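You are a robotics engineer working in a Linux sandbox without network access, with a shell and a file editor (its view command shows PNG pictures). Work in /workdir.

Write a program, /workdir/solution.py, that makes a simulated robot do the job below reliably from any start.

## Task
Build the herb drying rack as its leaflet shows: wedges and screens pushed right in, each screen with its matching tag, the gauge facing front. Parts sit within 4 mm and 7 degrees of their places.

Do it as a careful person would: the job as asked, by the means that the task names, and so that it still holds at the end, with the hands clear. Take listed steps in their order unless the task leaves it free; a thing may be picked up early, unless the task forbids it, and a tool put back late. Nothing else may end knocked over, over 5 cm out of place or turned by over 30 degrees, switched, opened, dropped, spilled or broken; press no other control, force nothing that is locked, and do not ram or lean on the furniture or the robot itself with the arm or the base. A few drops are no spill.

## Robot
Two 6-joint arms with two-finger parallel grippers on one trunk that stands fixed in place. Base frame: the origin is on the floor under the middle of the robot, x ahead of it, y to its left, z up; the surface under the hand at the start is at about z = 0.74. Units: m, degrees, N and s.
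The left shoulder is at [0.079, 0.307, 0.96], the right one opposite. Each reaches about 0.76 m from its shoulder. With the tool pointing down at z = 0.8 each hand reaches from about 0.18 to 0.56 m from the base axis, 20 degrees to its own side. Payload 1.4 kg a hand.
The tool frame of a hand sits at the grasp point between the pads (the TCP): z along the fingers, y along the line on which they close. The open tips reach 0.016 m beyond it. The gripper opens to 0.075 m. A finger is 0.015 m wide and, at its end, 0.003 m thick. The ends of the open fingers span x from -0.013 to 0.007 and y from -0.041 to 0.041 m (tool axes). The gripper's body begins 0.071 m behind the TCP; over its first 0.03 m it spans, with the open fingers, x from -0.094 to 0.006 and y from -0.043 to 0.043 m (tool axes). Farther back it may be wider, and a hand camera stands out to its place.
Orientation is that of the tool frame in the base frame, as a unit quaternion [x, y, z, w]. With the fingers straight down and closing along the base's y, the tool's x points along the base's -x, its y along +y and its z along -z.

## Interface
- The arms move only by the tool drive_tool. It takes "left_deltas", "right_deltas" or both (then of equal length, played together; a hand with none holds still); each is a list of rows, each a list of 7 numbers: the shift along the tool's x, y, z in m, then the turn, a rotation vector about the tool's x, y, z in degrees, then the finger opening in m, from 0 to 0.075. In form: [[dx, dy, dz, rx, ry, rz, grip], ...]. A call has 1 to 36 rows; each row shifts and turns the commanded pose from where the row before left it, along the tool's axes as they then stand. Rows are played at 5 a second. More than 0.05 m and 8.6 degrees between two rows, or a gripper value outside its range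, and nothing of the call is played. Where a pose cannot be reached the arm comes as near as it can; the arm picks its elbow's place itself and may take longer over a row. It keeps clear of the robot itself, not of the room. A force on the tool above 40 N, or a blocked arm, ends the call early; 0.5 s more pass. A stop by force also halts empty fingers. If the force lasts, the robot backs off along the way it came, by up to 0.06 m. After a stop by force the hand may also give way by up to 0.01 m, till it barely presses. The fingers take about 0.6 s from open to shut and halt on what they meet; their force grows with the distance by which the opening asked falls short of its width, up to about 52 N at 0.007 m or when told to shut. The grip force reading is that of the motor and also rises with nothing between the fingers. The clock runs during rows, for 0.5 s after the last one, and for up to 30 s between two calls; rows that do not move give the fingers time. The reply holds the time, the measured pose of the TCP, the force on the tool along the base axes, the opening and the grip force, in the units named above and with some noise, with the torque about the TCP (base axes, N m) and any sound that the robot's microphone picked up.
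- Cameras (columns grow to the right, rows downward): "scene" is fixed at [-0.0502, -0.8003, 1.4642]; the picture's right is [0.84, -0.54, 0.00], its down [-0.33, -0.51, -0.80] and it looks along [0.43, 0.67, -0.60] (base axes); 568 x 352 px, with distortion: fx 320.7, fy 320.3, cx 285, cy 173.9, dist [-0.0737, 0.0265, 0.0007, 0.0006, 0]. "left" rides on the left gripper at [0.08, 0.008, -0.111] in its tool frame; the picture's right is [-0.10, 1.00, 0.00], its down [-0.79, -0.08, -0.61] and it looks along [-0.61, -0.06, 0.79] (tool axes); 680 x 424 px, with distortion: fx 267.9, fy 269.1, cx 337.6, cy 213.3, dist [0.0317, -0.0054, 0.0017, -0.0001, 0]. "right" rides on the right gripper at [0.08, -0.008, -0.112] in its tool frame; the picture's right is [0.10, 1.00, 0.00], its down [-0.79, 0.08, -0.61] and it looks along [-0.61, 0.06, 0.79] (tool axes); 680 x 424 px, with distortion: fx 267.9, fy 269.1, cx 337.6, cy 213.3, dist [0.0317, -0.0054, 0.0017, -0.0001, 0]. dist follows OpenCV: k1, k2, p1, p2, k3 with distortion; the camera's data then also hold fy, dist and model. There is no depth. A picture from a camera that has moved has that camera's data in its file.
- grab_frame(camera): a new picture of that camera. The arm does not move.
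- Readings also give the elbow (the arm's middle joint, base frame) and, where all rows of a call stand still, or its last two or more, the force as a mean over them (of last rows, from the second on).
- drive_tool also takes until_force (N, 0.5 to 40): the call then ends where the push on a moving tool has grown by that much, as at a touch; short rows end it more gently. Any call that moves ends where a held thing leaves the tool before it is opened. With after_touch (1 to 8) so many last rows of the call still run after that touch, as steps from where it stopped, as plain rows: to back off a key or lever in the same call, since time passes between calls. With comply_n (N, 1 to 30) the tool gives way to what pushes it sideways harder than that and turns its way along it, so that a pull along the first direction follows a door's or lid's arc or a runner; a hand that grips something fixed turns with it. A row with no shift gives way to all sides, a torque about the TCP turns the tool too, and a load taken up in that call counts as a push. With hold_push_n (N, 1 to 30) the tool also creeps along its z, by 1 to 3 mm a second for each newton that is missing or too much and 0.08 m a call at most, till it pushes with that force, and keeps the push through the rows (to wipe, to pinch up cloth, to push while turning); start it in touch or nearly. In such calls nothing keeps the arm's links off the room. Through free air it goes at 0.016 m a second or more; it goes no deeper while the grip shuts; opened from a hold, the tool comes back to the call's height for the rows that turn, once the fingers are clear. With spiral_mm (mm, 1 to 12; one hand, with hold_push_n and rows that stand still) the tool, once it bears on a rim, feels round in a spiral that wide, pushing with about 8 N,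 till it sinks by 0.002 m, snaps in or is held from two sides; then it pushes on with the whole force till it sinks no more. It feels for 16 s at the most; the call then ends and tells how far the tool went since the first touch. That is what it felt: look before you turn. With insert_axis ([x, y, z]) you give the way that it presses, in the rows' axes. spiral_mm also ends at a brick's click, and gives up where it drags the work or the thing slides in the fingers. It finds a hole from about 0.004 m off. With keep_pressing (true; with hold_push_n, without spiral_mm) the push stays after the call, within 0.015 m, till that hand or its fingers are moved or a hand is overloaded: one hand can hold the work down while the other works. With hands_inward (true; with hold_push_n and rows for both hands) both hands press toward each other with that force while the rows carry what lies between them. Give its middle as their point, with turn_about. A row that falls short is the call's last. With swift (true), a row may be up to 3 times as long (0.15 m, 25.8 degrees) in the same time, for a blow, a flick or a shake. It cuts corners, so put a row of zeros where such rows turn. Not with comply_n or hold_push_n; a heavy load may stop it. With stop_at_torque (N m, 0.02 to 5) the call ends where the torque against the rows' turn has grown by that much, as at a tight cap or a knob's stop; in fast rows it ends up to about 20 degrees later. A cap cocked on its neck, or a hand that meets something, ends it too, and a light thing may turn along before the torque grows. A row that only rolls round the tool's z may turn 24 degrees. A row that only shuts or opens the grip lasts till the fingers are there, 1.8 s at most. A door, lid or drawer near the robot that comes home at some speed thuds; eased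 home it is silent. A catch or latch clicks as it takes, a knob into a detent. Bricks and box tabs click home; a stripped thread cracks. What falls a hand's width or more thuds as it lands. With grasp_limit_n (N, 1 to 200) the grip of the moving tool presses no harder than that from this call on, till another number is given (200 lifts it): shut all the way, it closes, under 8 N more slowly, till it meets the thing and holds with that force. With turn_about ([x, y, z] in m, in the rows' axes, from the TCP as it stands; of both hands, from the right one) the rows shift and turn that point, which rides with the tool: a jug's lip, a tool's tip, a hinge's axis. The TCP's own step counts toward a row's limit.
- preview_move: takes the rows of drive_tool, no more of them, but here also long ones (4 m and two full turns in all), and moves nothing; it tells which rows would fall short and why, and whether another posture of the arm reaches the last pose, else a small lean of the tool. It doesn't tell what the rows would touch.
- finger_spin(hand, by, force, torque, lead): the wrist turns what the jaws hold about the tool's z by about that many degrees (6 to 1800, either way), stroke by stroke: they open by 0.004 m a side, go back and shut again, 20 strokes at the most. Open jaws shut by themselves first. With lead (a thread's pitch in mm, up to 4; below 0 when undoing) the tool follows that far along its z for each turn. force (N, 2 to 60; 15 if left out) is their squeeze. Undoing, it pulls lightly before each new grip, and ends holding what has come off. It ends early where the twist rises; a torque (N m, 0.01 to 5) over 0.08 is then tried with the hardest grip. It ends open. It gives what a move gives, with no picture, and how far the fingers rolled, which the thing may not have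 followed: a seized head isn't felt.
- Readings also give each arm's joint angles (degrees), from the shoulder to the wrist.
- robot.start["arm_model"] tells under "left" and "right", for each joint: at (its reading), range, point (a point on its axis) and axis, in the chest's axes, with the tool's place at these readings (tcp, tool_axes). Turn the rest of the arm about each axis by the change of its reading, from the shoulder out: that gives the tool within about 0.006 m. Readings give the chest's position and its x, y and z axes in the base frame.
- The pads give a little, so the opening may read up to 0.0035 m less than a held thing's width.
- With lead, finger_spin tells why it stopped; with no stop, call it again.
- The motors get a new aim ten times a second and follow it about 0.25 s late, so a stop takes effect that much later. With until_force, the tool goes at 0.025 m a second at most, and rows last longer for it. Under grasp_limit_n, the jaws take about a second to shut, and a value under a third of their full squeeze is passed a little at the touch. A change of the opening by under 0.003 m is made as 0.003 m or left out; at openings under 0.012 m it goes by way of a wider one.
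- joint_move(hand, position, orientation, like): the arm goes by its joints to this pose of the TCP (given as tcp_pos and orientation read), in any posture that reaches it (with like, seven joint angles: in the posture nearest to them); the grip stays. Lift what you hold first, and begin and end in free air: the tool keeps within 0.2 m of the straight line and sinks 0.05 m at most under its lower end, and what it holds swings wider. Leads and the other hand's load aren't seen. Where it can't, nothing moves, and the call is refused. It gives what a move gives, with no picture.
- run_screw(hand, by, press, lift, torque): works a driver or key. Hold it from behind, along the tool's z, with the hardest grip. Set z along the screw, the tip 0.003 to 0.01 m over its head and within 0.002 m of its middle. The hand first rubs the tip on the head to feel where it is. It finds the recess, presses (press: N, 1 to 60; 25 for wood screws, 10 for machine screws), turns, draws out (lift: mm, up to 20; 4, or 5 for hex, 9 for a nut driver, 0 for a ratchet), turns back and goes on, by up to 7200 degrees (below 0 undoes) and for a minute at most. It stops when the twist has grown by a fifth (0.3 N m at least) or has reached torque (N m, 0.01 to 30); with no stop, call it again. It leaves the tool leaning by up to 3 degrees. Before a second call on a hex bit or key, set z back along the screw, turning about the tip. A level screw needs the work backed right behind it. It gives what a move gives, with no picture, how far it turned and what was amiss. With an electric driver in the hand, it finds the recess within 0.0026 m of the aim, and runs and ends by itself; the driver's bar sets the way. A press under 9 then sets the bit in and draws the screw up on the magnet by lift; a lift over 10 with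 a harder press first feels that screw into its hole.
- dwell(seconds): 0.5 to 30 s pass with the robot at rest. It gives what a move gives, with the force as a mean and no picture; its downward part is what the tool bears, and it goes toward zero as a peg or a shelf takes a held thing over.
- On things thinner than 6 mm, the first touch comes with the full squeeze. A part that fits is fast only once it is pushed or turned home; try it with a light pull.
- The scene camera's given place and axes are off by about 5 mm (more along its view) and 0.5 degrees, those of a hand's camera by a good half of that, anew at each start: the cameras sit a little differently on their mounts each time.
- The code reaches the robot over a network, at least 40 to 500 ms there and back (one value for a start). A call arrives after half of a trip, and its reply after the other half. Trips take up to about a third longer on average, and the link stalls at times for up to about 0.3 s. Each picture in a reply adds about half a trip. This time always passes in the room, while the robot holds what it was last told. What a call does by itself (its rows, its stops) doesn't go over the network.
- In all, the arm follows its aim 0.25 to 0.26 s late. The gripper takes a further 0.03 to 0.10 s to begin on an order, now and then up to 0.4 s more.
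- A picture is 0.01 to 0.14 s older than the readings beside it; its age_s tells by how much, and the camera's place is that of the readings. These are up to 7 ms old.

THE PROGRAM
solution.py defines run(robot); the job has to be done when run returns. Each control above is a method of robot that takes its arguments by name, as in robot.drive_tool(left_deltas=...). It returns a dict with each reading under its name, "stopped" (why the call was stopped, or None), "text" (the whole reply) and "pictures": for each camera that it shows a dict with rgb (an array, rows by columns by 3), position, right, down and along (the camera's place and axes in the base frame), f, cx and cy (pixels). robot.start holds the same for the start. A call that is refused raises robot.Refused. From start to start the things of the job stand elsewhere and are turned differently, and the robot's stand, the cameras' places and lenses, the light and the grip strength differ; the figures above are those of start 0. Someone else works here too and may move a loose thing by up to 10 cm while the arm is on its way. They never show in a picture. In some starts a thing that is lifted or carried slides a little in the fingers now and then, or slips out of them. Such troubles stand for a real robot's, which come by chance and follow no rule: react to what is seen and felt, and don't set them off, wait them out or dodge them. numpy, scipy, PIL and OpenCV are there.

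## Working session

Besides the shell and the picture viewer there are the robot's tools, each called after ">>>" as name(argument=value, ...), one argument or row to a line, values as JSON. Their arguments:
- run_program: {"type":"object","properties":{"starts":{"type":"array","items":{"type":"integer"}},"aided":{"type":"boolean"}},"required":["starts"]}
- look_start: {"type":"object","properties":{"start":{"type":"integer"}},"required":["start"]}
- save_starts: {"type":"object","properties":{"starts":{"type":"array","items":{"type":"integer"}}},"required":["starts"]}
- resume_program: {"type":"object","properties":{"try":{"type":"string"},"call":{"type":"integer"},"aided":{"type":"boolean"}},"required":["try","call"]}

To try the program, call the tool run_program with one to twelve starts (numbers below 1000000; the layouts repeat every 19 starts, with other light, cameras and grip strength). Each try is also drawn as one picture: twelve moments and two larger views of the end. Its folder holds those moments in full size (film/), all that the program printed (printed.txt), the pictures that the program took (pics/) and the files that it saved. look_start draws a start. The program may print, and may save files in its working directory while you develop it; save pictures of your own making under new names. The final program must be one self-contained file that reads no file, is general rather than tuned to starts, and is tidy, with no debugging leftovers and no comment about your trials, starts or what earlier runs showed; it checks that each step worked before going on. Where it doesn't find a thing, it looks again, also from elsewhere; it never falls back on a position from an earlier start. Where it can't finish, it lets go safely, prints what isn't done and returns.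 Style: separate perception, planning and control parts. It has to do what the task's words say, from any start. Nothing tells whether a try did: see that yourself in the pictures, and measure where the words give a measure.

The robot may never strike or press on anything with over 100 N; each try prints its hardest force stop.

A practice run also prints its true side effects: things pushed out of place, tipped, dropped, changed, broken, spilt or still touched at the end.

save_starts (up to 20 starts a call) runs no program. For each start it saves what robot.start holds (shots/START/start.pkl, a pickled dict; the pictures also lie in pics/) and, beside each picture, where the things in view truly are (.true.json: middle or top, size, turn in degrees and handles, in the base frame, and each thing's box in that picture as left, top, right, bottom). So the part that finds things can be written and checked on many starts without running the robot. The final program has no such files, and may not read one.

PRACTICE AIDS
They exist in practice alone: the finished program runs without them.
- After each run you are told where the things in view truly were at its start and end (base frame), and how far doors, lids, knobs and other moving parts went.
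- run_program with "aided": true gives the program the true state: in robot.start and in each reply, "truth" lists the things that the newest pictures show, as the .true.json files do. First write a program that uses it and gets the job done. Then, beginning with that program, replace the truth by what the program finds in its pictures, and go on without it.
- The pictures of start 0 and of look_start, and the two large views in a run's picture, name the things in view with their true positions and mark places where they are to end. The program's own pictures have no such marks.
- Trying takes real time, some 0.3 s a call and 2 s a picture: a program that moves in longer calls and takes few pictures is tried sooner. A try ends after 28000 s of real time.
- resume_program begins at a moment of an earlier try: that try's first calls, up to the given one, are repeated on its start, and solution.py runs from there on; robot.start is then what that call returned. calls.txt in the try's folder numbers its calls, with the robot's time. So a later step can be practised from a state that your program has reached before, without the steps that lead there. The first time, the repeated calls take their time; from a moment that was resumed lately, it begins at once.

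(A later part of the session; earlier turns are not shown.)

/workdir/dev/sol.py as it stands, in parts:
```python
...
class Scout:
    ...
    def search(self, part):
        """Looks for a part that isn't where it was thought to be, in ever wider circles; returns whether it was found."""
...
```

```bash
cd /workdir; cat src/44*
```

```text
# ==================================================================================================
# Perception: fitting the estimate to pictures
# ==================================================================================================

USUAL_BOARD = shift_mm(445, -40, 752)
BOARD_SPREAD = spread((60, 90, 1), (0.02, 0.02, 5))
SEARCH_ABOVE = 2.5          # pixels of doubt from which edges are no longer matched without a search
EDGE_SIGMAS = (2.5, 2, 1.6, 1.3, 1, 1, 0.8, 0.8)
SURELY_THERE, LIKELY_THERE, HARDLY_THERE = 0.85, 0.6, 0.3
GOOD_FIT, CLEARLY_BETTER = 0.35, 0.25
GOOD_PICTURE = 0.4
TELLING_EXTENT = 120        # pixels of edges, fewer of which can't tell one pose from another
LARGE_EXTENT = 300
FRESH_GRIP = spread((1.5, 0.5, 1.5), (0.5, 2.5, 0.5))
LIGHT_GRIP = spread((1.2, 0.5, 1.2), (0.5, 0.7, 0.5))
RACK_SHIFT = spread((8, 8, 0), (0, 0, 4))
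HEAVY_SLIDE = spread((7, 0.2, 7), (0.2, 12, 0.2))
LIGHT_SLIDE = spread((7, 0.2, 7), (0.2, 0.4, 0.2))


def read_tool(reply, side):
    return make_pose(reply[side + "_tcp_pos"], Rotation.from_quat(reply[side + "_orientation"]).as_matrix())


def read_joints(reply, side):
    return solve_joints(invert(ARM_ROOTS[side]) @ read_tool(reply, side))


def hand_hulls(opening):
    """The faces of convex solids that cover a hand's fingers and body."""
    fingers = [(hull + opening / 2 * Y) * (1, side, 1) for hull in FINGER_HULLS for side in (1, -1)]
    return [np.unique(ConvexHull(points).equations.round(6), axis=0) - (0, 0, 0, 0.7 * MM)
            for points in [box_corners(HAND_BODY), *fingers]]


@dataclass
class Fit:
    """How a body's expected look agrees with a picture; extent is its visible edges in pixels."""
    edges: float
    colour: float
    extent: float

    @property
    def score(self):
        return min(self.edges + max(0.4 * self.colour, 0.25 * self.colour), 2 * self.edges)

    @staticmethod
    def joined(fits):
        extent = sum(fit.extent for fit in fits)
        edges, colour = sum(np.array([fit.edges, fit.colour]) * fit.extent for fit in fits) / max(extent, 1)
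        return Fit(edges, colour, extent)


class Sight:
    """Everything that can hide something from an arm's camera, as it stands at one moment."""

    def __init__(self, world, arm):
        self.lens, self.mount = world.lenses[arm], arm.camera.value
        self.bodies = [(body.shape, invert(body.pose)) for body in world.bodies if body.known]
        other = world.other_arm(arm)
        self.own_hulls, self.other_hulls = hand_hulls(arm.opening), hand_hulls(other.opening)
        self.other_tool = other.pose
        behind_hand = (SPHERE_LINKS != 6) | (SPHERE_RADII != HAND_BODY_SPHERE)
        self.spheres = sphere_centres(other.links_at(other.joints))[behind_hand], SPHERE_RADII[behind_hand]

    def behind_arms(self, camera, points):
        hidden = spheres_hide(camera[:3, 3], points, *self.spheres)
        for tool, hulls in ((camera @ invert(self.mount), self.own_hulls), (self.other_tool, self.other_hulls)):
            eye, local = place_of(invert(tool), camera[:3, 3]), transform(invert(tool), points)
            for planes in hulls:
                hidden |= hull_hides(eye, local, planes)
        return hidden

    def behind_bodies(self, camera, points):
        points, hidden = points + 1.5 * MM * unit(camera[:3, 3] - points), np.zeros(len(points), bool)
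        for shape, back in self.bodies:
            eye, local = place_of(back, camera[:3, 3]), transform(back, points)
            near = boxes_hide(eye, local, shape.bounds) & ~hidden
            hidden[near] = boxes_hide(eye, local[near], shape.boxes)
        return hidden

    def sees(self, camera, points, free=None):
        """Which points are in view; a picture's free pixels may stand in for the arms."""
        local = transform(invert(camera), points)
        seen = self.lens.shows(local)
        if seen.any():
            seen[seen] = ~self.behind_arms(camera, points[seen]) if free is None else free.take(self.lens.cells(local[seen]))
            seen[seen] = ~self.behind_bodies(camera, points[seen])
        return seen

    def visible(self, camera, body, samples, free=None):
        return samples[self.sees(camera, transform(body.pose, samples.lifted()), free)]

    def hidden_sketch(self, camera, body):
        return [self.behind_bodies(camera, transform(body.pose, samples.lifted())) for samples, _ in body.shape.sketch]

    def free_pixels(self, camera):
        lens = self.lens
        grid = np.stack(np.meshgrid(np.arange(1.5, lens.width, 4), np.arange(1.5, lens.height, 4)), -1)
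        hidden = self.behind_arms(camera, transform(camera, lens.rays(grid).reshape(-1, 3))).reshape(grid.shape[:2])
        hidden = cv2.resize(hidden.astype(np.uint8), (lens.width, lens.height), interpolation=cv2.INTER_NEAREST)
        return lens.usable & (hidden == 0)


class World:
    """What is believed about the robot and the things, and how pictures improve that."""

    def __init__(self, start):
        self.estimate = Estimate()
        self.rng = np.random.default_rng(0)
        self.robot = self.estimate.add(Frame(None, invert(USUAL_BOARD)), np.zeros(6))
        self.estimate.loosen(self.robot, BOARD_SPREAD, np.eye(4))
        self.arms, self.lenses = [Arm(side, self.robot) for side in SIDES], {}
        for arm in self.arms:
            data = start["pictures"][arm.side]
            axes = Rotation.from_matrix(np.column_stack([data["right"], data["down"], data["along"]])).as_matrix()
            arm.camera.value = invert(read_tool(start, arm.side)) @ make_pose(data["position"], axes)
            self.estimate.add_arm(arm)
            arm.joints, self.lenses[arm] = read_joints(start, arm.side), Lens(data)
        self.board = Body("work board", board_shape())
        self.bodies = [self.board]
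        self.base = self.add(Body("rack base", base_shape(), None, BASE_PLACE), spread((0.7, 0.7, 0.1), (0, 0, 0.2)))
        self.searching = True           # whether there may be parts in places that aren't known
        self.disturbed = False          # whether the rack has been touched
        self.seats = leaflet_seats()
        self.parts = [self.add(Part(seat.kind), np.zeros(6)) for seat in self.seats]

    def add(self, body, spreads):
        self.bodies.append(body)
        return self.estimate.add(body, spreads)

    def lose(self, part):
        """Takes a part, and all that it holds, to be no longer where it was."""
        for other in self.held_by(part):
            self.lose(other)
        if part.seat is not None:
            part.seat.part, part.seat.done = None, False
        part.value, part.lost_at = part.pose, part.centre
        part.parent, part.seat, part.known = None, None, False

    def holders_of(self, seat):
        return [holder.part for holder in seat.holders] or [self.base]

    def held_by(self, part):
        return [other for other in self.parts if other.seat is not None and part.seat in other.seat.holders]

    def other_arm(self, arm):
        return next(other for other in self.arms if other is not arm)

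    def load_of(self, arm):
        return next((body for body in self.bodies if body.parent is arm), None)

    @property
    def rack(self):
        return [self.base, *(part for part in self.parts if part.seat and not part.held)]

    def sway_modes(self):
        """The groups of seated parts that lean together, each with the change of all unknowns for a radian."""
        seated = self.rack[1:]
        frames = [part for part in seated if not part.seat.holders]
        for group in [seated] if len(seated) > len(frames) else [[frame] for frame in frames]:
            mode = np.zeros(self.estimate.size)
            for part in (part for part in group if len(part.seat.holders) != 1):
                _, y, z = part.pose[:3, 3]
                twist = (0, SWAY_PIVOT, -y, 1, 0, 0) if part in frames else (0, SWAY_PIVOT - z, 0, 0, 0, 0)
                mode[part.slot] = adjoint(invert(part.pose)) @ (twist - part.jacobian(len(mode)) @ mode)
            yield group, mode

    def doubt_seating(self, part, distance):
        """Allows for a part having moved in its seat, above all along its way."""
        self.estimate.loosen(part, distance * np.pad(np.abs(part.kind.way) + 0.1, (0, 3), constant_values=1.3), part.pose)

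    def touch_rack(self):
        """Allows for the rack, and what slides in it, having been moved a little."""
        self.disturbed = True
        self.estimate.loosen(self.base, 0.05 * RACK_SHIFT, self.base.pose)
        for part in self.rack[1:]:
            self.doubt_seating(part, 0.5 * MM * part.kind.slides)
        for _, mode in self.sway_modes():
            self.estimate.covariance += (0.2 * DEG) ** 2 * np.outer(mode, mode)

    def picture(self, arm, rgb):
        return Picture(rgb, self.lenses[arm], arm, Sight(self, arm).free_pixels(arm.camera.pose))

    def fit_of(self, picture, body, sight=None):
        sight, camera = sight or Sight(self, picture.arm), picture.pose
        edges, faces = (sight.visible(camera, body, samples, picture.free).moved(body.pose)
                        for samples in (body.shape.edges, body.shape.sketch[1][0]))
        if len(edges) < 8:
            return Fit(0.0, 0.0, 0.0)
        _, normals, _, _, along = edge_geometry(picture.lens, camera, edges)
        bins = direction_bins(normals[:, 0], normals[:, 1])
        evidence = picture.edge_evidence(bins, transform(invert(camera), edges.points), 1)
        colour = sum(picture.paint_evidence(paint, transform(invert(camera), faces.points[faces.labels == paint]), 1).sum()
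                     for paint in np.unique(faces.labels))
        return Fit(evidence @ along / along.sum(), colour / max(len(faces), 5), along.sum() * body.shape.spacing)

    def _doubt(self, arm, edges, covariance):
        """By how many pixels edges may lie from where they are expected, at one standard deviation."""
        rows = edge_geometry(self.lenses[arm], arm.camera.pose, edges)[2]
        return float(np.sqrt(np.percentile(((rows @ covariance) * rows).sum(1), 80)))

    def _search(self, picture, sight, bodies, covariance, doubt):
        """The move, in the board's frame, that best lays a rigid group of bodies on a picture."""
        picture.pose, axes = picture.arm.camera.pose, make_pose(bodies[0].centre)
        mapping = adjoint(invert(axes))
        root = np.linalg.cholesky(mapping @ covariance @ mapping.T + 1e-12 * np.eye(6))
        placed = [(body.shape, invert(axes) @ body.pose, sight.hidden_sketch(picture.pose, body)) for body in bodies]
        gain = 400 if bodies[0] is self.board else 50 / bodies[0].shape.radius

        def score(rows, sigma):
            changes = axes @ twist_pose(rows @ root.T)
            fit = sum(match_scores(shape, changes @ pose, picture, sigma, hidden) * shape.radius for shape, pose, hidden in placed)
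            return gain * fit - 0.5 * (rows ** 2).sum(1)

        coarsest = max(doubt, 5) if bodies[0] is self.board else 5
        sigmas = [sigma for sigma in (16, 8, 4, 2) if sigma < coarsest for _ in range(4)]
        samples = self.rng.normal(size=(int(np.clip(500 * doubt, 2000, 8000)), 6))
        best = climb_peaks(score, samples, np.full(6, 0.8), sigmas + [2, 2], self.rng, 2 * len(sigmas) - 4)[0][0]
        return axes @ twist_pose(root @ best) @ invert(axes)

    def _rough_fit(self, picture, sight, bodies, values, correction, forced):
        """Searches for a group of bodies, led by the first, if its place in the picture is in doubt;
        returns the new correction."""
        arm, estimate, frame = picture.arm, self.estimate, bodies[0]
        edges = [sight.visible(arm.camera.pose, body, body.shape.sketch[0][0]).moved(body.pose) for body in bodies]
        bodies, edges = [b for b, e in zip(bodies, edges) if len(e) > 15 or b is self.board], Samples.joined(edges)
        if not bodies or len(edges) < 15:
            return correction
        unknowns = slice(0, estimate.size) if frame is self.board else frame.slot
        prior = estimate.covariance[unknowns, unknowns]
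        jacobian = estimate.relative_jacobian(frame, arm.camera)[:, unknowns]
        covariance = jacobian @ prior @ jacobian.T
        doubt = self._doubt(arm, edges, covariance)
        if doubt < SEARCH_ABOVE and not forced:
            return correction
        change = self._search(picture, sight, bodies, covariance * (4 if forced else 1), doubt)
        wanted, correction = invert(arm.camera.pose) @ change @ frame.pose, correction.copy()
        for _ in range(4):
            jacobian = estimate.relative_jacobian(frame, arm.camera, frame.pose)[:, unknowns]
            missing = pose_twist(invert(frame.pose) @ arm.camera.pose @ wanted) + jacobian @ correction[unknowns]
            correction[unknowns] = prior @ jacobian.T @ np.linalg.solve(jacobian @ prior @ jacobian.T + 1e-10 * np.eye(6), missing)
            estimate.apply(values, correction)
        return correction

    def _fit_edges(self, picture, bodies, forced):
        """Moves all unknowns to where the bodies' edges lie on the picture's; returns their covariance."""
        arm, estimate = picture.arm, self.estimate
        values, correction, sight = estimate.values(), np.zeros(estimate.size), Sight(self, arm)
        for body in bodies:
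            group = [b for b in bodies if not b.held] if body is self.board else [body]
            correction = self._rough_fit(picture, sight, group, values, correction, forced and body is self.board)
        for step, sigma in enumerate(EDGE_SIGMAS):
            if step % 4 == 0:
                sight = Sight(self, arm)
                seen = [(body, sight.visible(arm.camera.pose, body, body.shape.edges)) for body in bodies]
            information, pull = np.zeros((estimate.size, estimate.size)), np.zeros(estimate.size)
            for body, edges in seen:
                if len(edges) >= 8:
                    matrix, vector = edge_equations(picture, arm.camera.pose, body, edges, sigma)
                    jacobian = estimate.relative_jacobian(body, arm.camera)
                    information += jacobian.T @ matrix @ jacobian
                    pull += jacobian.T @ vector
            covariance = estimate.narrowed(information)
            correction = covariance @ (pull + information @ correction)
            estimate.apply(values, correction)
        picture.pose = arm.camera.pose
        return covariance

    def _match(self, picture):
        """Fits the estimate to a picture.  Bodies that aren't where they were thought to be are left
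        out.  Sets picture.fits, and returns whether the picture could be matched at all."""
        values, bodies = self.estimate.values(), [body for body in self.bodies if body.known]
        forced = False
        for _ in range(4):
            covariance = self._fit_edges(picture, bodies, forced)
            sight = Sight(self, picture.arm)
            fits = {body: self.fit_of(picture, body, sight) for body in bodies}
            picture.fits.update(fits)
            matched = Fit.joined(fits.values()).edges > GOOD_PICTURE
            astray = [body for body in bodies[1:] if fits[body].extent and fits[body].score < GOOD_FIT]
            if matched and not astray:
                self.estimate.covariance = covariance
                return True
            self.estimate.apply(values, np.zeros(self.estimate.size))
            if forced and not matched and not astray:
                break
            if matched or forced:
                bodies = [body for body in bodies if body not in astray]
            forced = not matched
        picture.pose = picture.arm.camera.pose
        return False

    def _mode_scores(self, picture, group, modes):
        """Rates rows of amounts of some changes of the unknowns by how well a group of bodies then fits a picture."""
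        sight = Sight(self, picture.arm)
        placed = [(body.shape, body.pose, modes @ body.jacobian(self.estimate.size).T, sight.hidden_sketch(picture.pose, body))
                  for body in group]
        return lambda rows, sigma: sum(shape.radius * match_scores(shape, twist_pose(rows @ twists) @ pose, picture, sigma, hidden)
                                       for shape, pose, twists, hidden in placed)

    def _follow_sway(self, picture):
        """Leans the seated parts to where a picture shows them."""
        angles = np.linspace(-5, 5, 81) * DEG
        for group, mode in self.sway_modes():
            angle = angles[np.argmax(self._mode_scores(picture, group, mode[None])(angles[:, None], 2) - 0.1 * np.abs(angles))]
            self.estimate.apply(self.estimate.values(), angle * mode)
            self.estimate.covariance += (0.1 * DEG + min(abs(angle), 0.3 * DEG)) ** 2 * np.outer(mode, mode)

    def _follow_rack(self, picture):
        """Slides the base over the board to where a picture shows the rack."""
        modes = np.vstack([(np.eye(self.estimate.size)[self.base.slot] * RACK_SHIFT[:, None])[RACK_SHIFT > 0],
                           *(2 * DEG * mode for _, mode in self.sway_modes())])
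        fit = self._mode_scores(picture, [body for body in self.rack if not body.shape.small], modes)
        samples = self.rng.normal(size=(6000, len(modes))) * self.rng.choice([0.3, 1], (6000, len(modes)))
        rows, _ = climb_peaks(lambda rows, sigma: fit(rows, sigma) - 0.002 * length(rows), samples, np.full(len(modes), 0.4),
                              [8, 4, 4, 4, 2, 2, 2, 2], self.rng, 8)
        self.estimate.apply(self.estimate.values(), rows[0] @ modes)
        self.estimate.covariance += 0.1 ** 2 * modes.T @ modes

    def _follow_shift(self, picture, belief, part, way, farthest):
        """Looks for a part back along a way in its own axes, and reconsiders a belief if it shows elsewhere."""
        def redraw():
            part.value = value
            self.doubt_seating(part, 1 * MM)

        mode, shifts = np.zeros(self.estimate.size), np.arange(-farthest, 10 * MM, 0.5 * MM)
        mode[part.slot] = np.pad(way, (0, 3))
        group = [part, *(other for other in self.held_by(part) if not other.held)]
        shift = shifts[np.argmax(self._mode_scores(picture, group, mode[None])(shifts[:, None], 2) - 0.2 * np.abs(shifts))]
        value = part.value @ make_pose(shift * way)
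        return self._reconsider(picture, belief, redraw, [part], GOOD_PICTURE) if abs(shift) > 1.2 * MM else belief

    def _seek_in_hand(self, picture, belief, part):
        """Looks for a part in all the ways that it can lie between the fingers, and reconsiders a belief with the best."""
        def values(rows):
            return PAD @ twist_pose(rows * slide) @ invert(PAD) @ part.value

        def score(rows, sigma):
            poses = values(rows)
            off_pads = box_distance(place_of(invert(poses), PAD[:3, 3]), part.shape.boxes).min(1) > 15 * MM
            return match_scores(part.shape, arm.pose @ poses, picture, sigma) - 0.02 * length(rows) - off_pads

        arm, size = part.parent, part.shape.radius / MM
        slide = spread((size / 2.5, 1, size / 2.5), (0.5, 25, 0.5))
        samples = self.rng.normal(size=(40000, 6)) * self.rng.choice([0.1, 0.3, 1], (40000, 6))
        sigmas = [4, 4, 2, 2, 2, 2, 2] if part.shape.small else [8, 8, 4, 4, 4, 2, 2, 2, 2]
        rows, _ = climb_peaks(score, samples, np.array([0.25, 1.5, 0.25, 1.5, 0.25, 1.5]), sigmas, self.rng, 20)
        regrip = partial(self.estimate.reset, part, arm, values(rows[0]), FRESH_GRIP, arm.pose @ PAD)
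        self._reconsider(picture, belief, regrip, [part], max(picture.fits[part].score + CLEARLY_BETTER, LIKELY_THERE))

    def doubt_grip(self, part, seen):
        """Allows for a held part having slid: if its own hand's camera has seen it, only along that line of sight."""
        arm = part.parent
        if seen:
            sight = make_pose(part.centre, aligning(Z, unit(part.centre - arm.camera.pose[:3, 3])))
            self.estimate.loosen(part, spread((0, 0, 4 if part.shape.small else 1), 0), sight)
        else:
            self.estimate.loosen(part, 0.7 * (LIGHT_SLIDE if part.shape.small else HEAVY_SLIDE), arm.pose @ PAD)

    def _reconsider(self, picture, belief, change, bodies, least):
        """Matches a picture anew after a change to the belief before it, and keeps that if some bodies fit clearly better."""
        former = self.estimate.belief(), picture.matched, dict(picture.fits)
        self.estimate.restore(belief)
        picture.pose = picture.arm.camera.pose
        change()
        changed = self.estimate.belief()
        picture.matched = self._match(picture)
        before, after = (Fit.joined([fits[body] for body in bodies]).score for fits in (former[2], picture.fits))
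        if after > max(before + 0.05, least):
            return changed
        self.estimate.restore(former[0])
        picture.pose, picture.matched, picture.fits = picture.arm.camera.pose, *former[1:]
        return belief

    def fuse(self, picture, grip_unknown=False):
        """Improves the estimate with a new picture, which may show that a part has slid in its seat or in
        the other hand, or that the rack has moved."""
        def fits_badly(body):
            return picture.fits[body].extent > LARGE_EXTENT and picture.score_of(body) <= LIKELY_THERE

        self._follow_sway(picture)
        belief, shown = self.estimate.belief(), self.load_of(self.other_arm(picture.arm))
        picture.matched = self._match(picture)
        for part in self.rack[1:]:
            if picture.matched and part.kind.slides and fits_badly(part):
                belief = self._follow_shift(picture, belief, part, part.kind.way, 25 * MM)
        in_view = shown is not None and shown.seat is None and picture.fits[shown].extent > LARGE_EXTENT
        if in_view and shown.kind.slack:
            belief = self._follow_shift(picture, belief, shown, shown.pose[2, :3], 1.4 * shown.kind.slack)
        if self.disturbed and any(map(fits_badly, self.rack)):
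            belief = self._reconsider(picture, belief, partial(self._follow_rack, picture), list(picture.fits), 0.0)
        if grip_unknown or (in_view and not shown.shape.small and picture.score_of(shown) < SURELY_THERE):
            self._seek_in_hand(picture, belief, shown)

    def lay_on(self, pictures, part, pose, spreads):
        """Takes a part to lie near a pose, fits it to earlier pictures, and returns how well they show it."""
        axes, row, information = make_pose(place_of(pose, part.shape.centre)), np.zeros(6), np.eye(6)
        root = adjoint(axes) * spreads
        part.parent, part.value, part.known = None, pose, True
        sight = Sight(self, self.arms[0])
        seen = [(picture, sight.visible(picture.pose, part, part.shape.edges, picture.free)) for picture in pictures]
        for sigma in EDGE_SIGMAS:
            information, pull = np.eye(6), -row
            for picture, edges in seen:
                if len(edges) >= 8:
                    matrix, vector = edge_equations(picture, picture.pose, part, edges, sigma)
                    information, pull = information + root.T @ matrix @ root, pull + root.T @ vector
            row = row + np.linalg.solve(information, pull)
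            part.value = axes @ twist_pose(spreads * row) @ invert(axes) @ pose
        self.estimate.reset(part, None, part.value, spreads * np.minimum(0.3 + 2 * np.sqrt(np.diag(np.linalg.inv(information))), 1), axes)
        sight = Sight(self, self.arms[0])
        return Fit.joined([self.fit_of(picture, part, sight) for picture in pictures])
```

```bash
cd /workdir; ./lb 060_start61 | head -50; echo; ./lb 060_start62 | head -50
```

```text
c62 ==== STEP right frame
c62 plan side frame l8 c0.15 (79 337 198|0 -60 -0) > (65 -72 201|-0 -60 -0)
c62 plan side frame l8 c2.06 (80 392 199|-0 -50 0) > (-191 2 366|-141 -54 50)
c64 INJECT plan False {'right frame'}
c72 settle FAILED err [ 2. 0.5 -2.1] 
c73 !! Setback injected drop right frame
c79 plan side frame l8 c0.50 (80 336 215|2 -60 -1) > (66 -71 218|-0 -60 -0)
c84 STOPPED stopped in row 34 (left hand): the held thing left the tool; the commanded pose is now the measured one
c84 TEXT stopped in row 34 (left hand): the held thing left the tool; the commanded pose is now the measured one
c84 !!  left arm was stopped: stopped in row 34 (left hand): the held thing left the tool; the commanded pose is now the measured one
c91 search side frame
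c93 pic 34 left UNMATCHED -0.05 worb -0.04/-0.1/1396 racb -0.14/-0.8/1058 sidf -0.13/0.0/1126 nett -0.01/-0.8/115 cals -0.08/-0.5/672 lavs -0.02/-0.6/
c94 DRIFT left [-5.4 -8.5 7.8] aim [-19.9 45.2 -16.6 28.6 -37.1 -39.3] is [-20.8 44.6 -16.9 29. -37.9 -39.6] (511.9 5.6 903.8|-169.5 5.7 -132.3)
c95 pic 35 left UNMATCHED -0.12 worb -0.14/-0.9/634 racb -0.11/-0.7/1689 cals -0.11/0.2/484 chas -0.09/-0.6/1085 gaug -0.30/-0.1/209
c97 pic 36 left UNMATCHED -0.09 worb -0.06/-0.1/571 racb -0.10/-0.7/1352 topb -0.27/-1.0/458 wedw -0.01/-1.0/188 nets -0.09/-0.8/878 chas -0.05/-0.7/3
c99 pic 37 right UNMATCHED -0.10 worb -0.22/-0.6/472 racb -0.21/-0.8/335 wedw -0.25/-1.0/250 nets -0.07/-0.9/1337 lavs 0.06/-0.5/212 chas -0.07/-0.7/1
c101 pic 38 left UNMATCHED -0.07 worb -0.15/-0.8/776 racb -0.05/-0.5/1397 wedw 0.01/-0.8/131 nets 0.18/-0.6/360 cals 0.00/-0.4/319 lavs 0.00/-0.6/245 
c103 pic 39 right UNMATCHED -0.09 worb -0.02/-0.1/624 racb -0.18/-0.9/918 topb -0.12/-0.9/871 nets -0.05/-0.9/1362 chas -0.06/-0.6/920 gaug -0.22/-0.0
c105 pic 40 left UNMATCHED -0.08 worb -0.07/-0.1/2277 sidf -0.09/0.8/1358 wedw -0.14/-1.0/199 nets -0.11/-0.9/1194 nett -0.00/-0.8/174 cals -0.08/-0.1
c107 pic 41 left UNMATCHED -0.09 worb -0.08/-0.3/2447 racb -0.15/-0.7/703 sidf -0.13/0.5/1986 wedw -0.06/-1.0/203 nets -0.18/-0.9/586 nett -0.00/-0.8/
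c108 !!  left arm has not arrived
c112 search side frame
c114 pic 42 right UNMATCHED -0.10 worb -0.18/-0.0/859 racb -0.14/-0.9/1346 sidf -0.00/0.3/1615 wedw -0.14/-1.0/172 nets -0.05/-0.9/1202 cals -0.20/-0.
c115 !!  left arm has not arrived
c119 search side frame
c121 pic 43 left UNMATCHED -0.01 worb 0.04/-0.4/1042 racb -0.08/-0.9/986 cals -0.10/-0.6/555 lavs -0.01/-0.6/1152 chas 0.03/-0.7/711
c124 pic 44 right UNMATCHED -0.11 worb -0.19/-0.5/790 racb -0.15/-0.9/1348 sidf -0.17/0.5/259 cals -0.10/-0.5/933 chas -0.03/-0.7/1373 gaug -0.08/-0.1
c126 pic 45 right UNMATCHED -0.14 worb -0.01/-0.3/666 racb -0.24/-0.9/728 wedw -0.25/-1.0/180 nets -0.06/-0.9/1177 cals -0.22/-0.5/497 lavs -0.12/-0.7
c128 pic 46 left UNMATCHED -0.12 worb -0.12/-0.4/662 racb -0.12/-0.7/1083 topb -0.33/-0.9/622 wedw -0.18/-0.9/112 nets -0.08/-0.8/1156 cals -0.03/-0.5
c130 pic 47 right UNMATCHED -0.10 worb -0.18/-0.4/926 racb -0.11/-0.8/1124 sidf -0.03/0.2/132 wedw -0.18/-1.0/324 nets -0.00/-1.0/142 cals -0.13/-0.5/
c132 pic 48 left UNMATCHED -0.07 worb -0.02/-0.3/1215 racb -0.09/-0.8/682 sidf 0.01/0.8/728 topb -0.31/-0.9/352 wedw -0.26/-1.0/175 nets -0.12/-0.9/92
c134 pic 49 right UNMATCHED -0.10 worb -0.20/0.2/993 racb -0.22/-0.9/340 wedw -0.21/-1.0/166 wedw 0.25/-0.9/135 nets -0.04/-0.9/1213 chas -0.17/-0.5/9
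c136 pic 50 left UNMATCHED -0.04 worb -0.03/-0.3/1703 racb -0.15/-0.7/279 sidf -0.01/0.8/2021 topb -0.10/-0.9/372 wedw -0.06/-1.0/124 nets -0.10/-0.8/
c138 pic 51 left UNMATCHED -0.09 worb -0.14/-0.0/559 racb -0.08/-0.8/1251 wedw -0.20/-1.0/128 nets -0.10/-0.8/238 lavs -0.00/-0.8/484 chas -0.16/-0.6/
c140 pic 52 left UNMATCHED -0.07 worb -0.04/-0.1/1682 racb -0.15/-0.7/937 wedw -0.11/-1.0/183 nett -0.01/-0.8/137 cals -0.32/-1.0/194 calt -0.06/-0.4/
c142 pic 53 right UNMATCHED -0.11 worb -0.13/0.7/345 topb -0.18/-1.0/715 wedw -0.18/-1.0/220 nets 0.00/-0.9/272 lavs -0.03/-0.7/398
c144 pic 54 right UNMATCHED -0.12 worb -0.10/-0.1/725 racb -0.13/-0.8/810 topb -0.20/-0.9/484 wedw -0.24/-1.0/103 nets -0.03/-0.9/1379 chas -0.19/-0.7
c146 pic 55 right UNMATCHED -0.11 worb -0.16/-0.5/968 racb -0.20/-0.9/672 wedw -0.23/-1.0/241 nets -0.13/-0.9/620 cals -0.31/-0.4/270 lavs -0.07/-0.7/
c148 pic 56 left UNMATCHED -0.06 worb -0.04/-0.2/1540 racb -0.11/-0.8/633 sidf -0.00/1.0/849 wedw -0.09/-1.0/197 nets -0.08/-0.9/1246 cals -0.08/-0.4/
c150 pic 57 right UNMATCHED -0.09 worb -0.07/-0.1/1306 sidf -0.26/0.6/414 topb -0.19/-1.0/722 wedw -0.31/-1.0/160 wedw -0.15/-1.0/161 nets -0.06/-0.9/
c152 pic 58 left UNMATCHED -0.02 worb -0.03/-0.3/825 racb -0.05/-0.8/905 nett -0.03/-0.8/122 cals 0.01/-0.4/1372 calt 0.00/-0.5/100 lavs -0.04/-0.7/16
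c154 pic 59 right UNMATCHED -0.10 worb -0.07/0.2/581 topb -0.18/-1.0/960 nets -0.07/-1.0/287 chas -0.10/-0.6/900 gaug 0.08/-0.4/226
c156 pic 60 left UNMATCHED -0.12 worb -0.09/-0.3/2109 racb -0.14/-0.8/400 sidf 0.01/0.4/124 topb -0.41/-0.9/272 wedw -0.05/-1.0/127 nets -0.14/-0.8/71
c158 pic 61 left UNMATCHED -0.02 worb 0.16/-0.5/1069 racb -0.10/-0.8/915 sidf -0.01/0.9/1582 cals -0.07/-0.4/1198 lavs -0.05/-0.6/734 lavt -0.52/-0.8/
c158 !!  side frame was not found
c163 pic 62 right UNMATCHED -0.02 worb 0.03/0.0/115 racb 0.37/-0.6/243 sidf -0.02/-0.3/2238 cals -0.30/-0.1/374
c163 ERR side [ -60.1 -404.9 3.5] tilt 0/0
c165 pic 63 right UNMATCHED -0.09 worb -0.34/-0.5/514 racb -0.07/-0.9/327 sidf -0.07/0.1/2855 wedw -0.15/-1.0/280 nets -0.01/-0.9/419 cals -0.18/-0.4/
c165 ERR side [ -60.1 -404.4 3.5] tilt 0/0
c167 pic 64 left UNMATCHED -0.08 worb 0.29/-1.0/108 racb -0.04/-0.8/1382 sidf -0.11/-0.1/2881 cals -0.17/-0.0/530 chas -0.04/-0.7/698 gaug -0.06/-0.2/

c40 ==== STEP right frame
c40 plan side frame l8 c0.18 (78 336 192|115 -89 -115) > (64 -72 196|0 -90 0)
c40 plan side frame l8 c2.08 (41 392 177|0 -35 -0) > (-176 184 245|-136 -76 63)
c42 INJECT plan False {'left frame'}
c80 SEATED right frame off (0.1 -0.1 0.1|0.2 -0.2 -0.0)
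c80 ==== STEP left frame
c80 plan side frame l8 c0.15 (79 392 198|0 -60 -0) > (65 71 201|0 -59 -0)
c95 settle FAILED err [ 1.3 -0.3 -3.2] 
c96 !! Setback injected drop left frame
c104 search side frame
c112 pic 33 left UNMATCHED 0.00 
c160 !!  side frame was not found
c165 ERR side [ 0.9 138. -0.5] tilt 1/0
c167 ERR side [ 0.9 135.2 -0.7] tilt 3/0
c169 ERR side [ 0.9 135.9 -0.6] tilt 2/0
c169 search side frame
c226 !!  side frame was not found
c231 ERR side [ 0.2 145.1 -0.5] tilt 3/0
c233 ERR side [ 0.2 138.5 -0.5] tilt 1/0
c235 ERR side [ 0.2 145.1 -0.5] tilt 3/0
c235 search side frame
c290 !!  side frame was not found
c295 ERR side [ -0. 140.7 -0.5] tilt 0/0
c297 ERR side [ -0. 143.2 -0.5] tilt 2/0
c299 ERR side [ -0. 143.7 -0.5] tilt 2/0
c299 search side frame
c319 pic 131 left UNMATCHED 0.00 
c359 pic 151 right UNMATCHED 0.00 
c359 !!  side frame was not found
c364 ERR side [ -0. 138.6 -0.5] tilt 1/0
c366 ERR side [ -0. 133.2 -0.8] tilt 4/0
c368 ERR side [ -0. 133.9 -0.8] tilt 3/0
c368 search side frame
c425 !!  side frame was not found
c425 ==== ROUND False
c430 ==== END ['left frame'] True
c430 {'plan_path': (193, 15), 'picture': (183, 8), 'fuse': (182, 109), 'find_board': (1, 1), 'ranked_views': (175, 51), 'scan': (21, 109), 'lying_plac
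```

```bash
cd /workdir; cat src/25*; sed -n 1,60p dev/rp.py; cat dev/k4.py
```

```text
@dataclass
class Pinch:
    """A pair of faces to hold: their normal and distance, spots between them, as x, y, z and cost,
    and whether the very tips of the fingers will do."""
    normal: np.ndarray
    width: float
    spots: list
    by_tips: bool = False


@dataclass(eq=False)
class Kind:
    """What is common to parts of one sort."""
    name: str
    shape: Shape
    pinches: list
    weight: float = 0.0                 # newtons
    way: np.ndarray = None              # in which it goes in, in its own axes
    depth: float = 0.0                  # from the mouth of its seat to the end
    tips: list = None                   # its points that have to find the way in
    rises: tuple = ((0, 0),)            # millimetres from the end, and by how many it is carried above its way there
    shortfalls: tuple = (0.0,)          # how far from the end it may be let go, to be pushed home later
    leans: tuple = (0.0,)               # angles about y at which it may be put in, to right itself
    symmetries: tuple = (np.eye(4),)
    look_alike: np.ndarray = None       # a turn that hardly changes its look, but is no symmetry
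    slack: float = 0.0                  # how far it may slide down in the fingers, unseen by their camera
    level: bool = False                 # whether it has to stay the right way up
    clamp: object = None                # what the fingers close on to squeeze it home

    @property
    def slides(self):
        """Whether it goes in level, so that its weight doesn't keep it home."""
        return self.way[2] == 0

    def offset(self, distance):
        """Where it is, in its seat's axes, on the way in at a distance from the end."""
        return np.interp(distance, *np.transpose(self.rises) * MM) * Z - distance * self.way


def frame_kind():
    spots = [(side * x, 0, z, cost) for side in (1, -1)
             for x, z, cost in ((42, 168, 0.1), (25, 171, 0.05), (42, 152, 0.1), (42, 114, 0.1))]
    pinches = [Pinch(Y, 8, spots + [(0, 0, 171, 0), (0, 0, 186, 0.1)]), Pinch(X, 30, [(0, 0, 196, 0.5)])]
    pinches += [Pinch(X, 16, [(side * 42, 0, z, 0.4) for side in (1, -1) for z in (80, 118)])]
    return Kind("side frame", frame_shape(), pinches, 0.8, -Z, 18 * MM, [(-35, 0, -18), (35, 0, -18)],
                look_alike=turn(Z, np.pi), slack=24 * MM)


def bar_kind():
    pinches = [Pinch(X, 48, [(0, y, z, abs(y) / 300) for y in range(-84, 85, 28) for z in (4, 8, 12)]),
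               Pinch(Z, 16, [(x, y, 8, 0.2 + abs(y) / 300) for x in (-15, 15) for y in (-40, 0, 40)])]
    return Kind("top bar", bar_shape(), pinches, 0.8, -Z, 35 * MM, [(0, -FRAME_OFFSET, 0), (0, FRAME_OFFSET, 0)],
                symmetries=(np.eye(4), turn(Z, np.pi)), level=True)


def wedge_kind():
    pinches = [Pinch(X, 13, [(-12, y, z, 0) for y in (-4, 0, 4) for z in (15, 18, 20)]),
               Pinch(Y, 14, [(x, 0, z, 0) for x in (-12, -15) for z in (6, 12, 18)]),
               Pinch(Z, 24, [(-12, y, 12, 0.1) for y in (-4, 0, 4)]),
               Pinch(X, 13, [(-12, 0, z, 0) for z in (23, 25.5, 28)], True),
               Pinch(Y, 14, [(-12, 0, z, 0) for z in (20.5, 23, 25.5, 28)], True)]
    head_and_tenon = Shape([block((-32, 16), 14, (9, 19)), block((-32, 32), 8, (0, 8.5))])
    clamp = Kind("wedge and tenon", head_and_tenon, [Pinch(X, 48, [(-8, y, z, 0) for y in (-3, 0, 3) for z in (12, 14, 16)])])
    return Kind("wedge", wedge_shape(), pinches, 0.05, X, 24 * MM, [(17, 0, 4), (-5, 0, 4)],
                ((19, 0), (26, 0.8), (31, 5)), (19 * MM,), clamp=clamp)


def screen_kind(herb):
    pinches = [Pinch(Y, 14.6, [(x, 0, z, cost) for x, cost in ((-51, 0), (-56, 0.03), (-61, 0.12)) for z in (8, 10, 12)]),
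               Pinch(Y, 26, [(-50, 44, 10, 0.5)]), Pinch(X, 6, [(-37, side * 73, 10, 1.5) for side in (1, -1)])]
    return Kind(herb + " screen", screen_shape(herb), pinches, 0.6, X, 101 * MM, [(67, -66, 0), (67, 66, 0)],
                ((25, 0), (60, 4)), (0.0, 25 * MM), level=True)


def tag_kind(herb):
    pinches = [Pinch(Y, 36, [(0, 0, 20, 0), (0, 0, 23, 0.05)]),
               Pinch(X, 4, [(0, y, 21, abs(y) / 200) for y in (-11, 0, 11)] + [(0, 0, 24, 0.3)])]
    pinches += [Pinch(Y, width, [(side * x, 0, z, 0) for side in (1, -1) for x in (4.7, 5.7, 6.7, 7.7) for z in levels], True)
                for width, levels in ((36, (19, 23)), (12, (2,)))]
    return Kind(herb + " tag", tag_shape(herb), pinches, 0.03, -Z, 12 * MM, [(0, -6, 0), (0, 6, 0)], leans=(0.0, -5 * DEG, 5 * DEG))


def gauge_kind():
    pinches = [Pinch(Y, 44, [(0, 0, 40, 0)]), Pinch(X, 14, [(0, 0, 40, 0), (0, 0, 52, 0.05), (0, 12, 44, 0.1), (0, -12, 44, 0.1)])]
    pinches += [Pinch(turn(X, angle * DEG)[:3, 1], 44, [(0, 0, 40, 0.4)]) for angle in (-45, -30, -15, 15, 30, 45)]
    return Kind("gauge", gauge_shape(), pinches, 0.4, -Z, 13 * MM, [(0, -5, 0), (0, 5, 0)])


@dataclass(eq=False)
class Seat:
    """A part's place in the rack: its pose on the base, the seats of the parts that hold it, the part
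    once it is there, whether that was seen to be right, how often it was put right or sought in vain, and
    the grips that came to nothing."""
    name: str
    kind: Kind
    nominal: np.ndarray
    holders: tuple = ()
    part: object = None
    done: bool = False
    corrections: int = 0
    vain_searches: int = 0
    failed_grips: tuple = ()


def leaflet_seats():
    """The seats in the order of the leaflet's steps."""
    frame, wedge = frame_kind(), wedge_kind()
    frames = (Seat("right frame", frame, shift_mm(0, -FRAME_OFFSET, BASE_TOP)),
              Seat("left frame", frame, shift_mm(0, FRAME_OFFSET, BASE_TOP) @ turn(Z, np.pi)))
    bar = Seat("top bar", bar_kind(), shift_mm(z=BAR_UNDERSIDE), frames)
    seats = [*frames, bar]
    for side, seat in zip(("right", "left"), frames):
        pinned = seat.nominal @ shift_mm(0, -1.5, BAR_TOP - BASE_TOP) @ turn(Z, -np.pi / 2)
        seats.append(Seat(side + " wedge", wedge, pinned, (seat,)))
    for level, herb in enumerate(HERBS):
        screen = Seat(herb + " screen", screen_kind(herb), shift_mm(-16, 0, FIRST_RUNNER + level * RUNNER_PITCH), frames)
        seats += [screen, Seat(herb + " tag", tag_kind(herb), screen.nominal @ shift_mm(-48.7, 44, 4), (screen,))]
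    return [*seats, Seat("gauge", gauge_kind(), shift_mm(z=BAR_TOP - 13), (bar,))]


# Where the board's own holders keep parts, as far as they do.
HOLDER_POSES = {
    "side frame": [shift_mm(90, 337, 22), shift_mm(90, 393, 22) @ turn(Z, np.pi)],
    "nettle tag": [shift_mm(-115, 334, 5)], "calendula tag": [shift_mm(-115, 396, 5)],
    "lavender tag": [shift_mm(-45, 334, 5)], "chamomile tag": [shift_mm(-45, 396, 5)],
    "gauge": [shift_mm(80, -395, 5) @ turn(Z, quarter * np.pi / 2) for quarter in range(4)],
}


"""replay a saved fuse: python3 rp.py RUN N [seeds]"""
import sys; exec(open('/workdir/dev/sol.py').read().split('def run(robot)')[0].split('# ---- dev hooks ----')[0]); exec(open('/workdir/dev/hooks.py').read())
def load(run,n):
    rig=_restore('/workdir/runs/%s/bad_%03d.pkl'%(run,n)); w=rig.world; arm=w.arms[SIDES.index(_D.ck['side'])]
    return w,arm,w.picture(arm,_D.ck['rgb'])
def saved_picture(w,run,call):
    import glob,json; from PIL import Image
    f=sorted(glob.glob('/workdir/runs/%s/pics/*t.json'%run),key=lambda f:int(_os.path.basename(f).split('_')[0]))[call+1]; j=json.load(open(f)); i=int('right' in f); arm=w.arms[i]
    cam=make_pose(j['position'],Rotation.from_matrix(np.column_stack([j['right'],j['down'],j['along']])).as_matrix())
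    if not hasattr(_D,'mounts'): _D.mounts=[a.camera.value for a in World(_D.start).arms]
    w.estimate.arm_moved(arm,solve_joints(invert(ARM_ROOTS[arm.side])@cam@invert(_D.mounts[i])))
    pic=w.picture(arm,np.array(Image.open(f[:-4]+'png').convert('RGB'))); _fuse(w,pic); return pic
if __name__=='__main__':
    _os.chdir('/workdir/v'); _D.save=False
    for seed in range(int(sys.argv[3]) if len(sys.argv)>3 else 1):
        w,arm,pic=load(sys.argv[1],int(sys.argv[2])); w.rng=np.random.default_rng(seed); p=w.load_of(arm)
        if seed==0: _overlay(w,pic,'prior')
        v=p and p.value; w.fuse(pic)
        if p: print(pose_twist(invert(PAD)@p.value@invert(v)@PAD)/(MM,MM,MM,DEG,DEG,DEG))
        if seed==0: _overlay(w,pic,'post')
    cv2.imwrite('a.png',np.hstack([cv2.imread('o_prior.jpg'),cv2.imread('o_post.jpg')]))
from rp import *
import rp
_D=rp._D; _D.save=False
run='058_start61'
for ns in ((22,23),(24,25),(27,28),(29,30)):
    w=rp._restore('/workdir/runs/%s/ck_drift_c60.pkl'%run).world
    p=[p for p in w.parts if not p.known][0]; p.lost_at=p.centre
    pics=[saved_picture(w,run,n) for n in ns]
    print(ns,np.round(p.lost_at/MM),len(list(hiding_places(w))),[('%.2f'%s+'H'*(sp is IN_HOLDER)) for T,s,sp in lying_places(w,p,pics,p.lost_at,0.13) ][:3],[('%.2f'%s+'H'*(sp is IN_HOLDER)) for i,(T,s,sp) in enumerate(lying_places(w,p,pics,p.lost_at*(1,1,0),0.13)) if i<3 or sp is IN_HOLDER])
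```

```bash
cd /workdir; python3 - <<'E'
import glob,re,collections
for f in sorted(glob.glob('runs/0[3-6]*/log.txt')):
    run=best=0; n=0; at=None
    txt=open(f,errors='ignore').read()
    for l in txt.split('\n'):
        m=re.search(r' pic (\d+) ',l)
        if m:
            n+=1
            if 'UNMATCHED' in l:
                run+=1
                if run>best: best=run; at=m.group(1)
            else: run=0
    if best>=3: print(f,best,at,n,re.findall(r'==== END.*',txt)[-1:])
E
for s in 63 64 67; do grep -a "ERR" runs/060_start$s/log.txt | tail -1; done
```

```text
runs/045_start100/log.txt 4 229 233 ["==== END ['right frame'] False"]
runs/052_start209/log.txt 6 110 176 ["==== END ['left frame'] True"]
runs/054_start138/log.txt 3 118 197 ['==== END [] True']
runs/060_start61/log.txt 195 228 228 ["==== END ['right frame'] True"]
runs/060_start63/log.txt 246 279 279 ["==== END ['left frame'] True"]
runs/060_start64/log.txt 122 144 144 ["==== END ['right frame'] True"]
runs/060_start67/log.txt 44 99 99 ["==== END ['right frame'] True"]
  591 c661       ERR side  [43.  99.6 -5.5] tilt 3/8
  205 c308       ERR side  [ -81.2 -406.1   -4.6] tilt 1/15
```

```bash
cd /workdir; ./lb 052_start209 | grep -B8 -A8 "pic 110" | cut -c1-140; echo; ./lb 054_start138 | grep -B4 -A2 "pic 118" | cut -c1-140; echo; ./lb 045_start100 | grep -B8 -A3 "pic 229" | cut -c1-140; cat src/42* | grep -n "matched\|def score_of" -A2 | head -30
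```

```text
c304 pic 106 left UNMATCHED 0.18 worb -0.25/0.8/958 cals -0.03/0.2/792 chas 0.13/-0.1/164
c305 TEXT stops so far: 1, the hardest at 40 N
c306 pic 107 left UNMATCHED -0.15 worb 0.13/0.4/1004 cals -0.58/0.2/647
c307 TEXT stops so far: 1, the hardest at 40 N
c308 pic 108 left UNMATCHED -0.22 worb -0.12/0.6/1303 cals -0.33/0.3/1205
c309 TEXT stops so far: 1, the hardest at 40 N
c310 pic 109 left UNMATCHED 0.18 worb -0.04/0.5/1887 cals -0.24/0.6/575 lavs -0.11/0.3/1472
c311 TEXT stops so far: 1, the hardest at 40 N
c312 pic 110 left UNMATCHED 0.03 worb -0.17/0.1/1810 nett 0.00/-0.7/201 cals -0.30/0.5/930 calt 0.02/-1.0/239 lavs 0.21/0.1/792 lavt -0.11/-
c313 TEXT stops so far: 1, the hardest at 40 N
c315 TEXT stops so far: 1, the hardest at 40 N
c317 TEXT stops so far: 1, the hardest at 40 N
c318 pic 113 left UNMATCHED -0.13 worb -0.11/0.1/1654 nett -0.37/-0.7/161 cals -0.19/0.3/1543 calt -0.20/-1.0/139 lavs 0.15/-0.3/562 lavt -0
c319 TEXT stops so far: 1, the hardest at 40 N
c321 TEXT stops so far: 1, the hardest at 40 N
c322 pic 115 left UNMATCHED 0.25 worb -0.28/0.5/1199 cals -0.20/0.5/1105 lavs -0.04/0.1/710 chas 0.18/0.2/448
c323 TEXT stops so far: 1, the hardest at 40 N

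c497 search calendula tag
c505 plan calendula tag l12 c6.64 (25 308 17|109 0 0) > (-130 137 295|67 38 -16)
c524 pic 116 right UNMATCHED 0.00 
c533 pic 117 right UNMATCHED 0.00 
c534 pic 118 right UNMATCHED 0.00 
c561 SEATED calendula tag off (0.2 0.2 0.8|-0.2 -0.2 -0.1)
c565 SEATED calendula screen off (-2.6 -1.9 -0.0|0.3 -0.1 -0.0)

c946 pic 227 left UNMATCHED 0.13 worb -0.43/0.2/396 topb 0.34/-0.1/370 nets 0.14/0.0/184
c946 ERR top b [ 87.1 -44.2 -0.2] tilt 1/1
c946 settle FAILED err [-0.7 -0.2 0. ] f None rem -130.0/35 side [-198.4 -285.6 -1.2 -311.1 -231.1 -1.1]
c947 !!  left arm can't reach that far
c950 !! re is no place for the top bar
c952 !! re is no place for the top bar
c956 pic 228 left UNMATCHED -0.09 worb -0.59/-0.4/315 topb 0.71/-0.2/140 nets -0.05/0.5/1478
c956 ERR top b [ 84.4 -56.8 -0.3] tilt 2/1
c957 pic 229 left UNMATCHED -0.14 worb -0.59/-0.4/313 topb 0.71/0.1/138 nets -0.13/-0.1/1461
c957 ERR top b [ 84.4 -56.8 -0.3] tilt 2/1
c957 settle FAILED err [-4.2 -1.9 0.3] f None rem -127.4/35 side [-168.4 -274.4 -0.6 -292.4 -203.4 -5.1]
c958 !!  left arm can't reach that far
101:        self.matched, self.fits = False, {}
102-        self._maps = {}
103-
104:    def score_of(self, body):
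105:        return self.matched * self.fits[body].score
106-
107-    def edge_offsets(self, pixels, normals, sigma):
```

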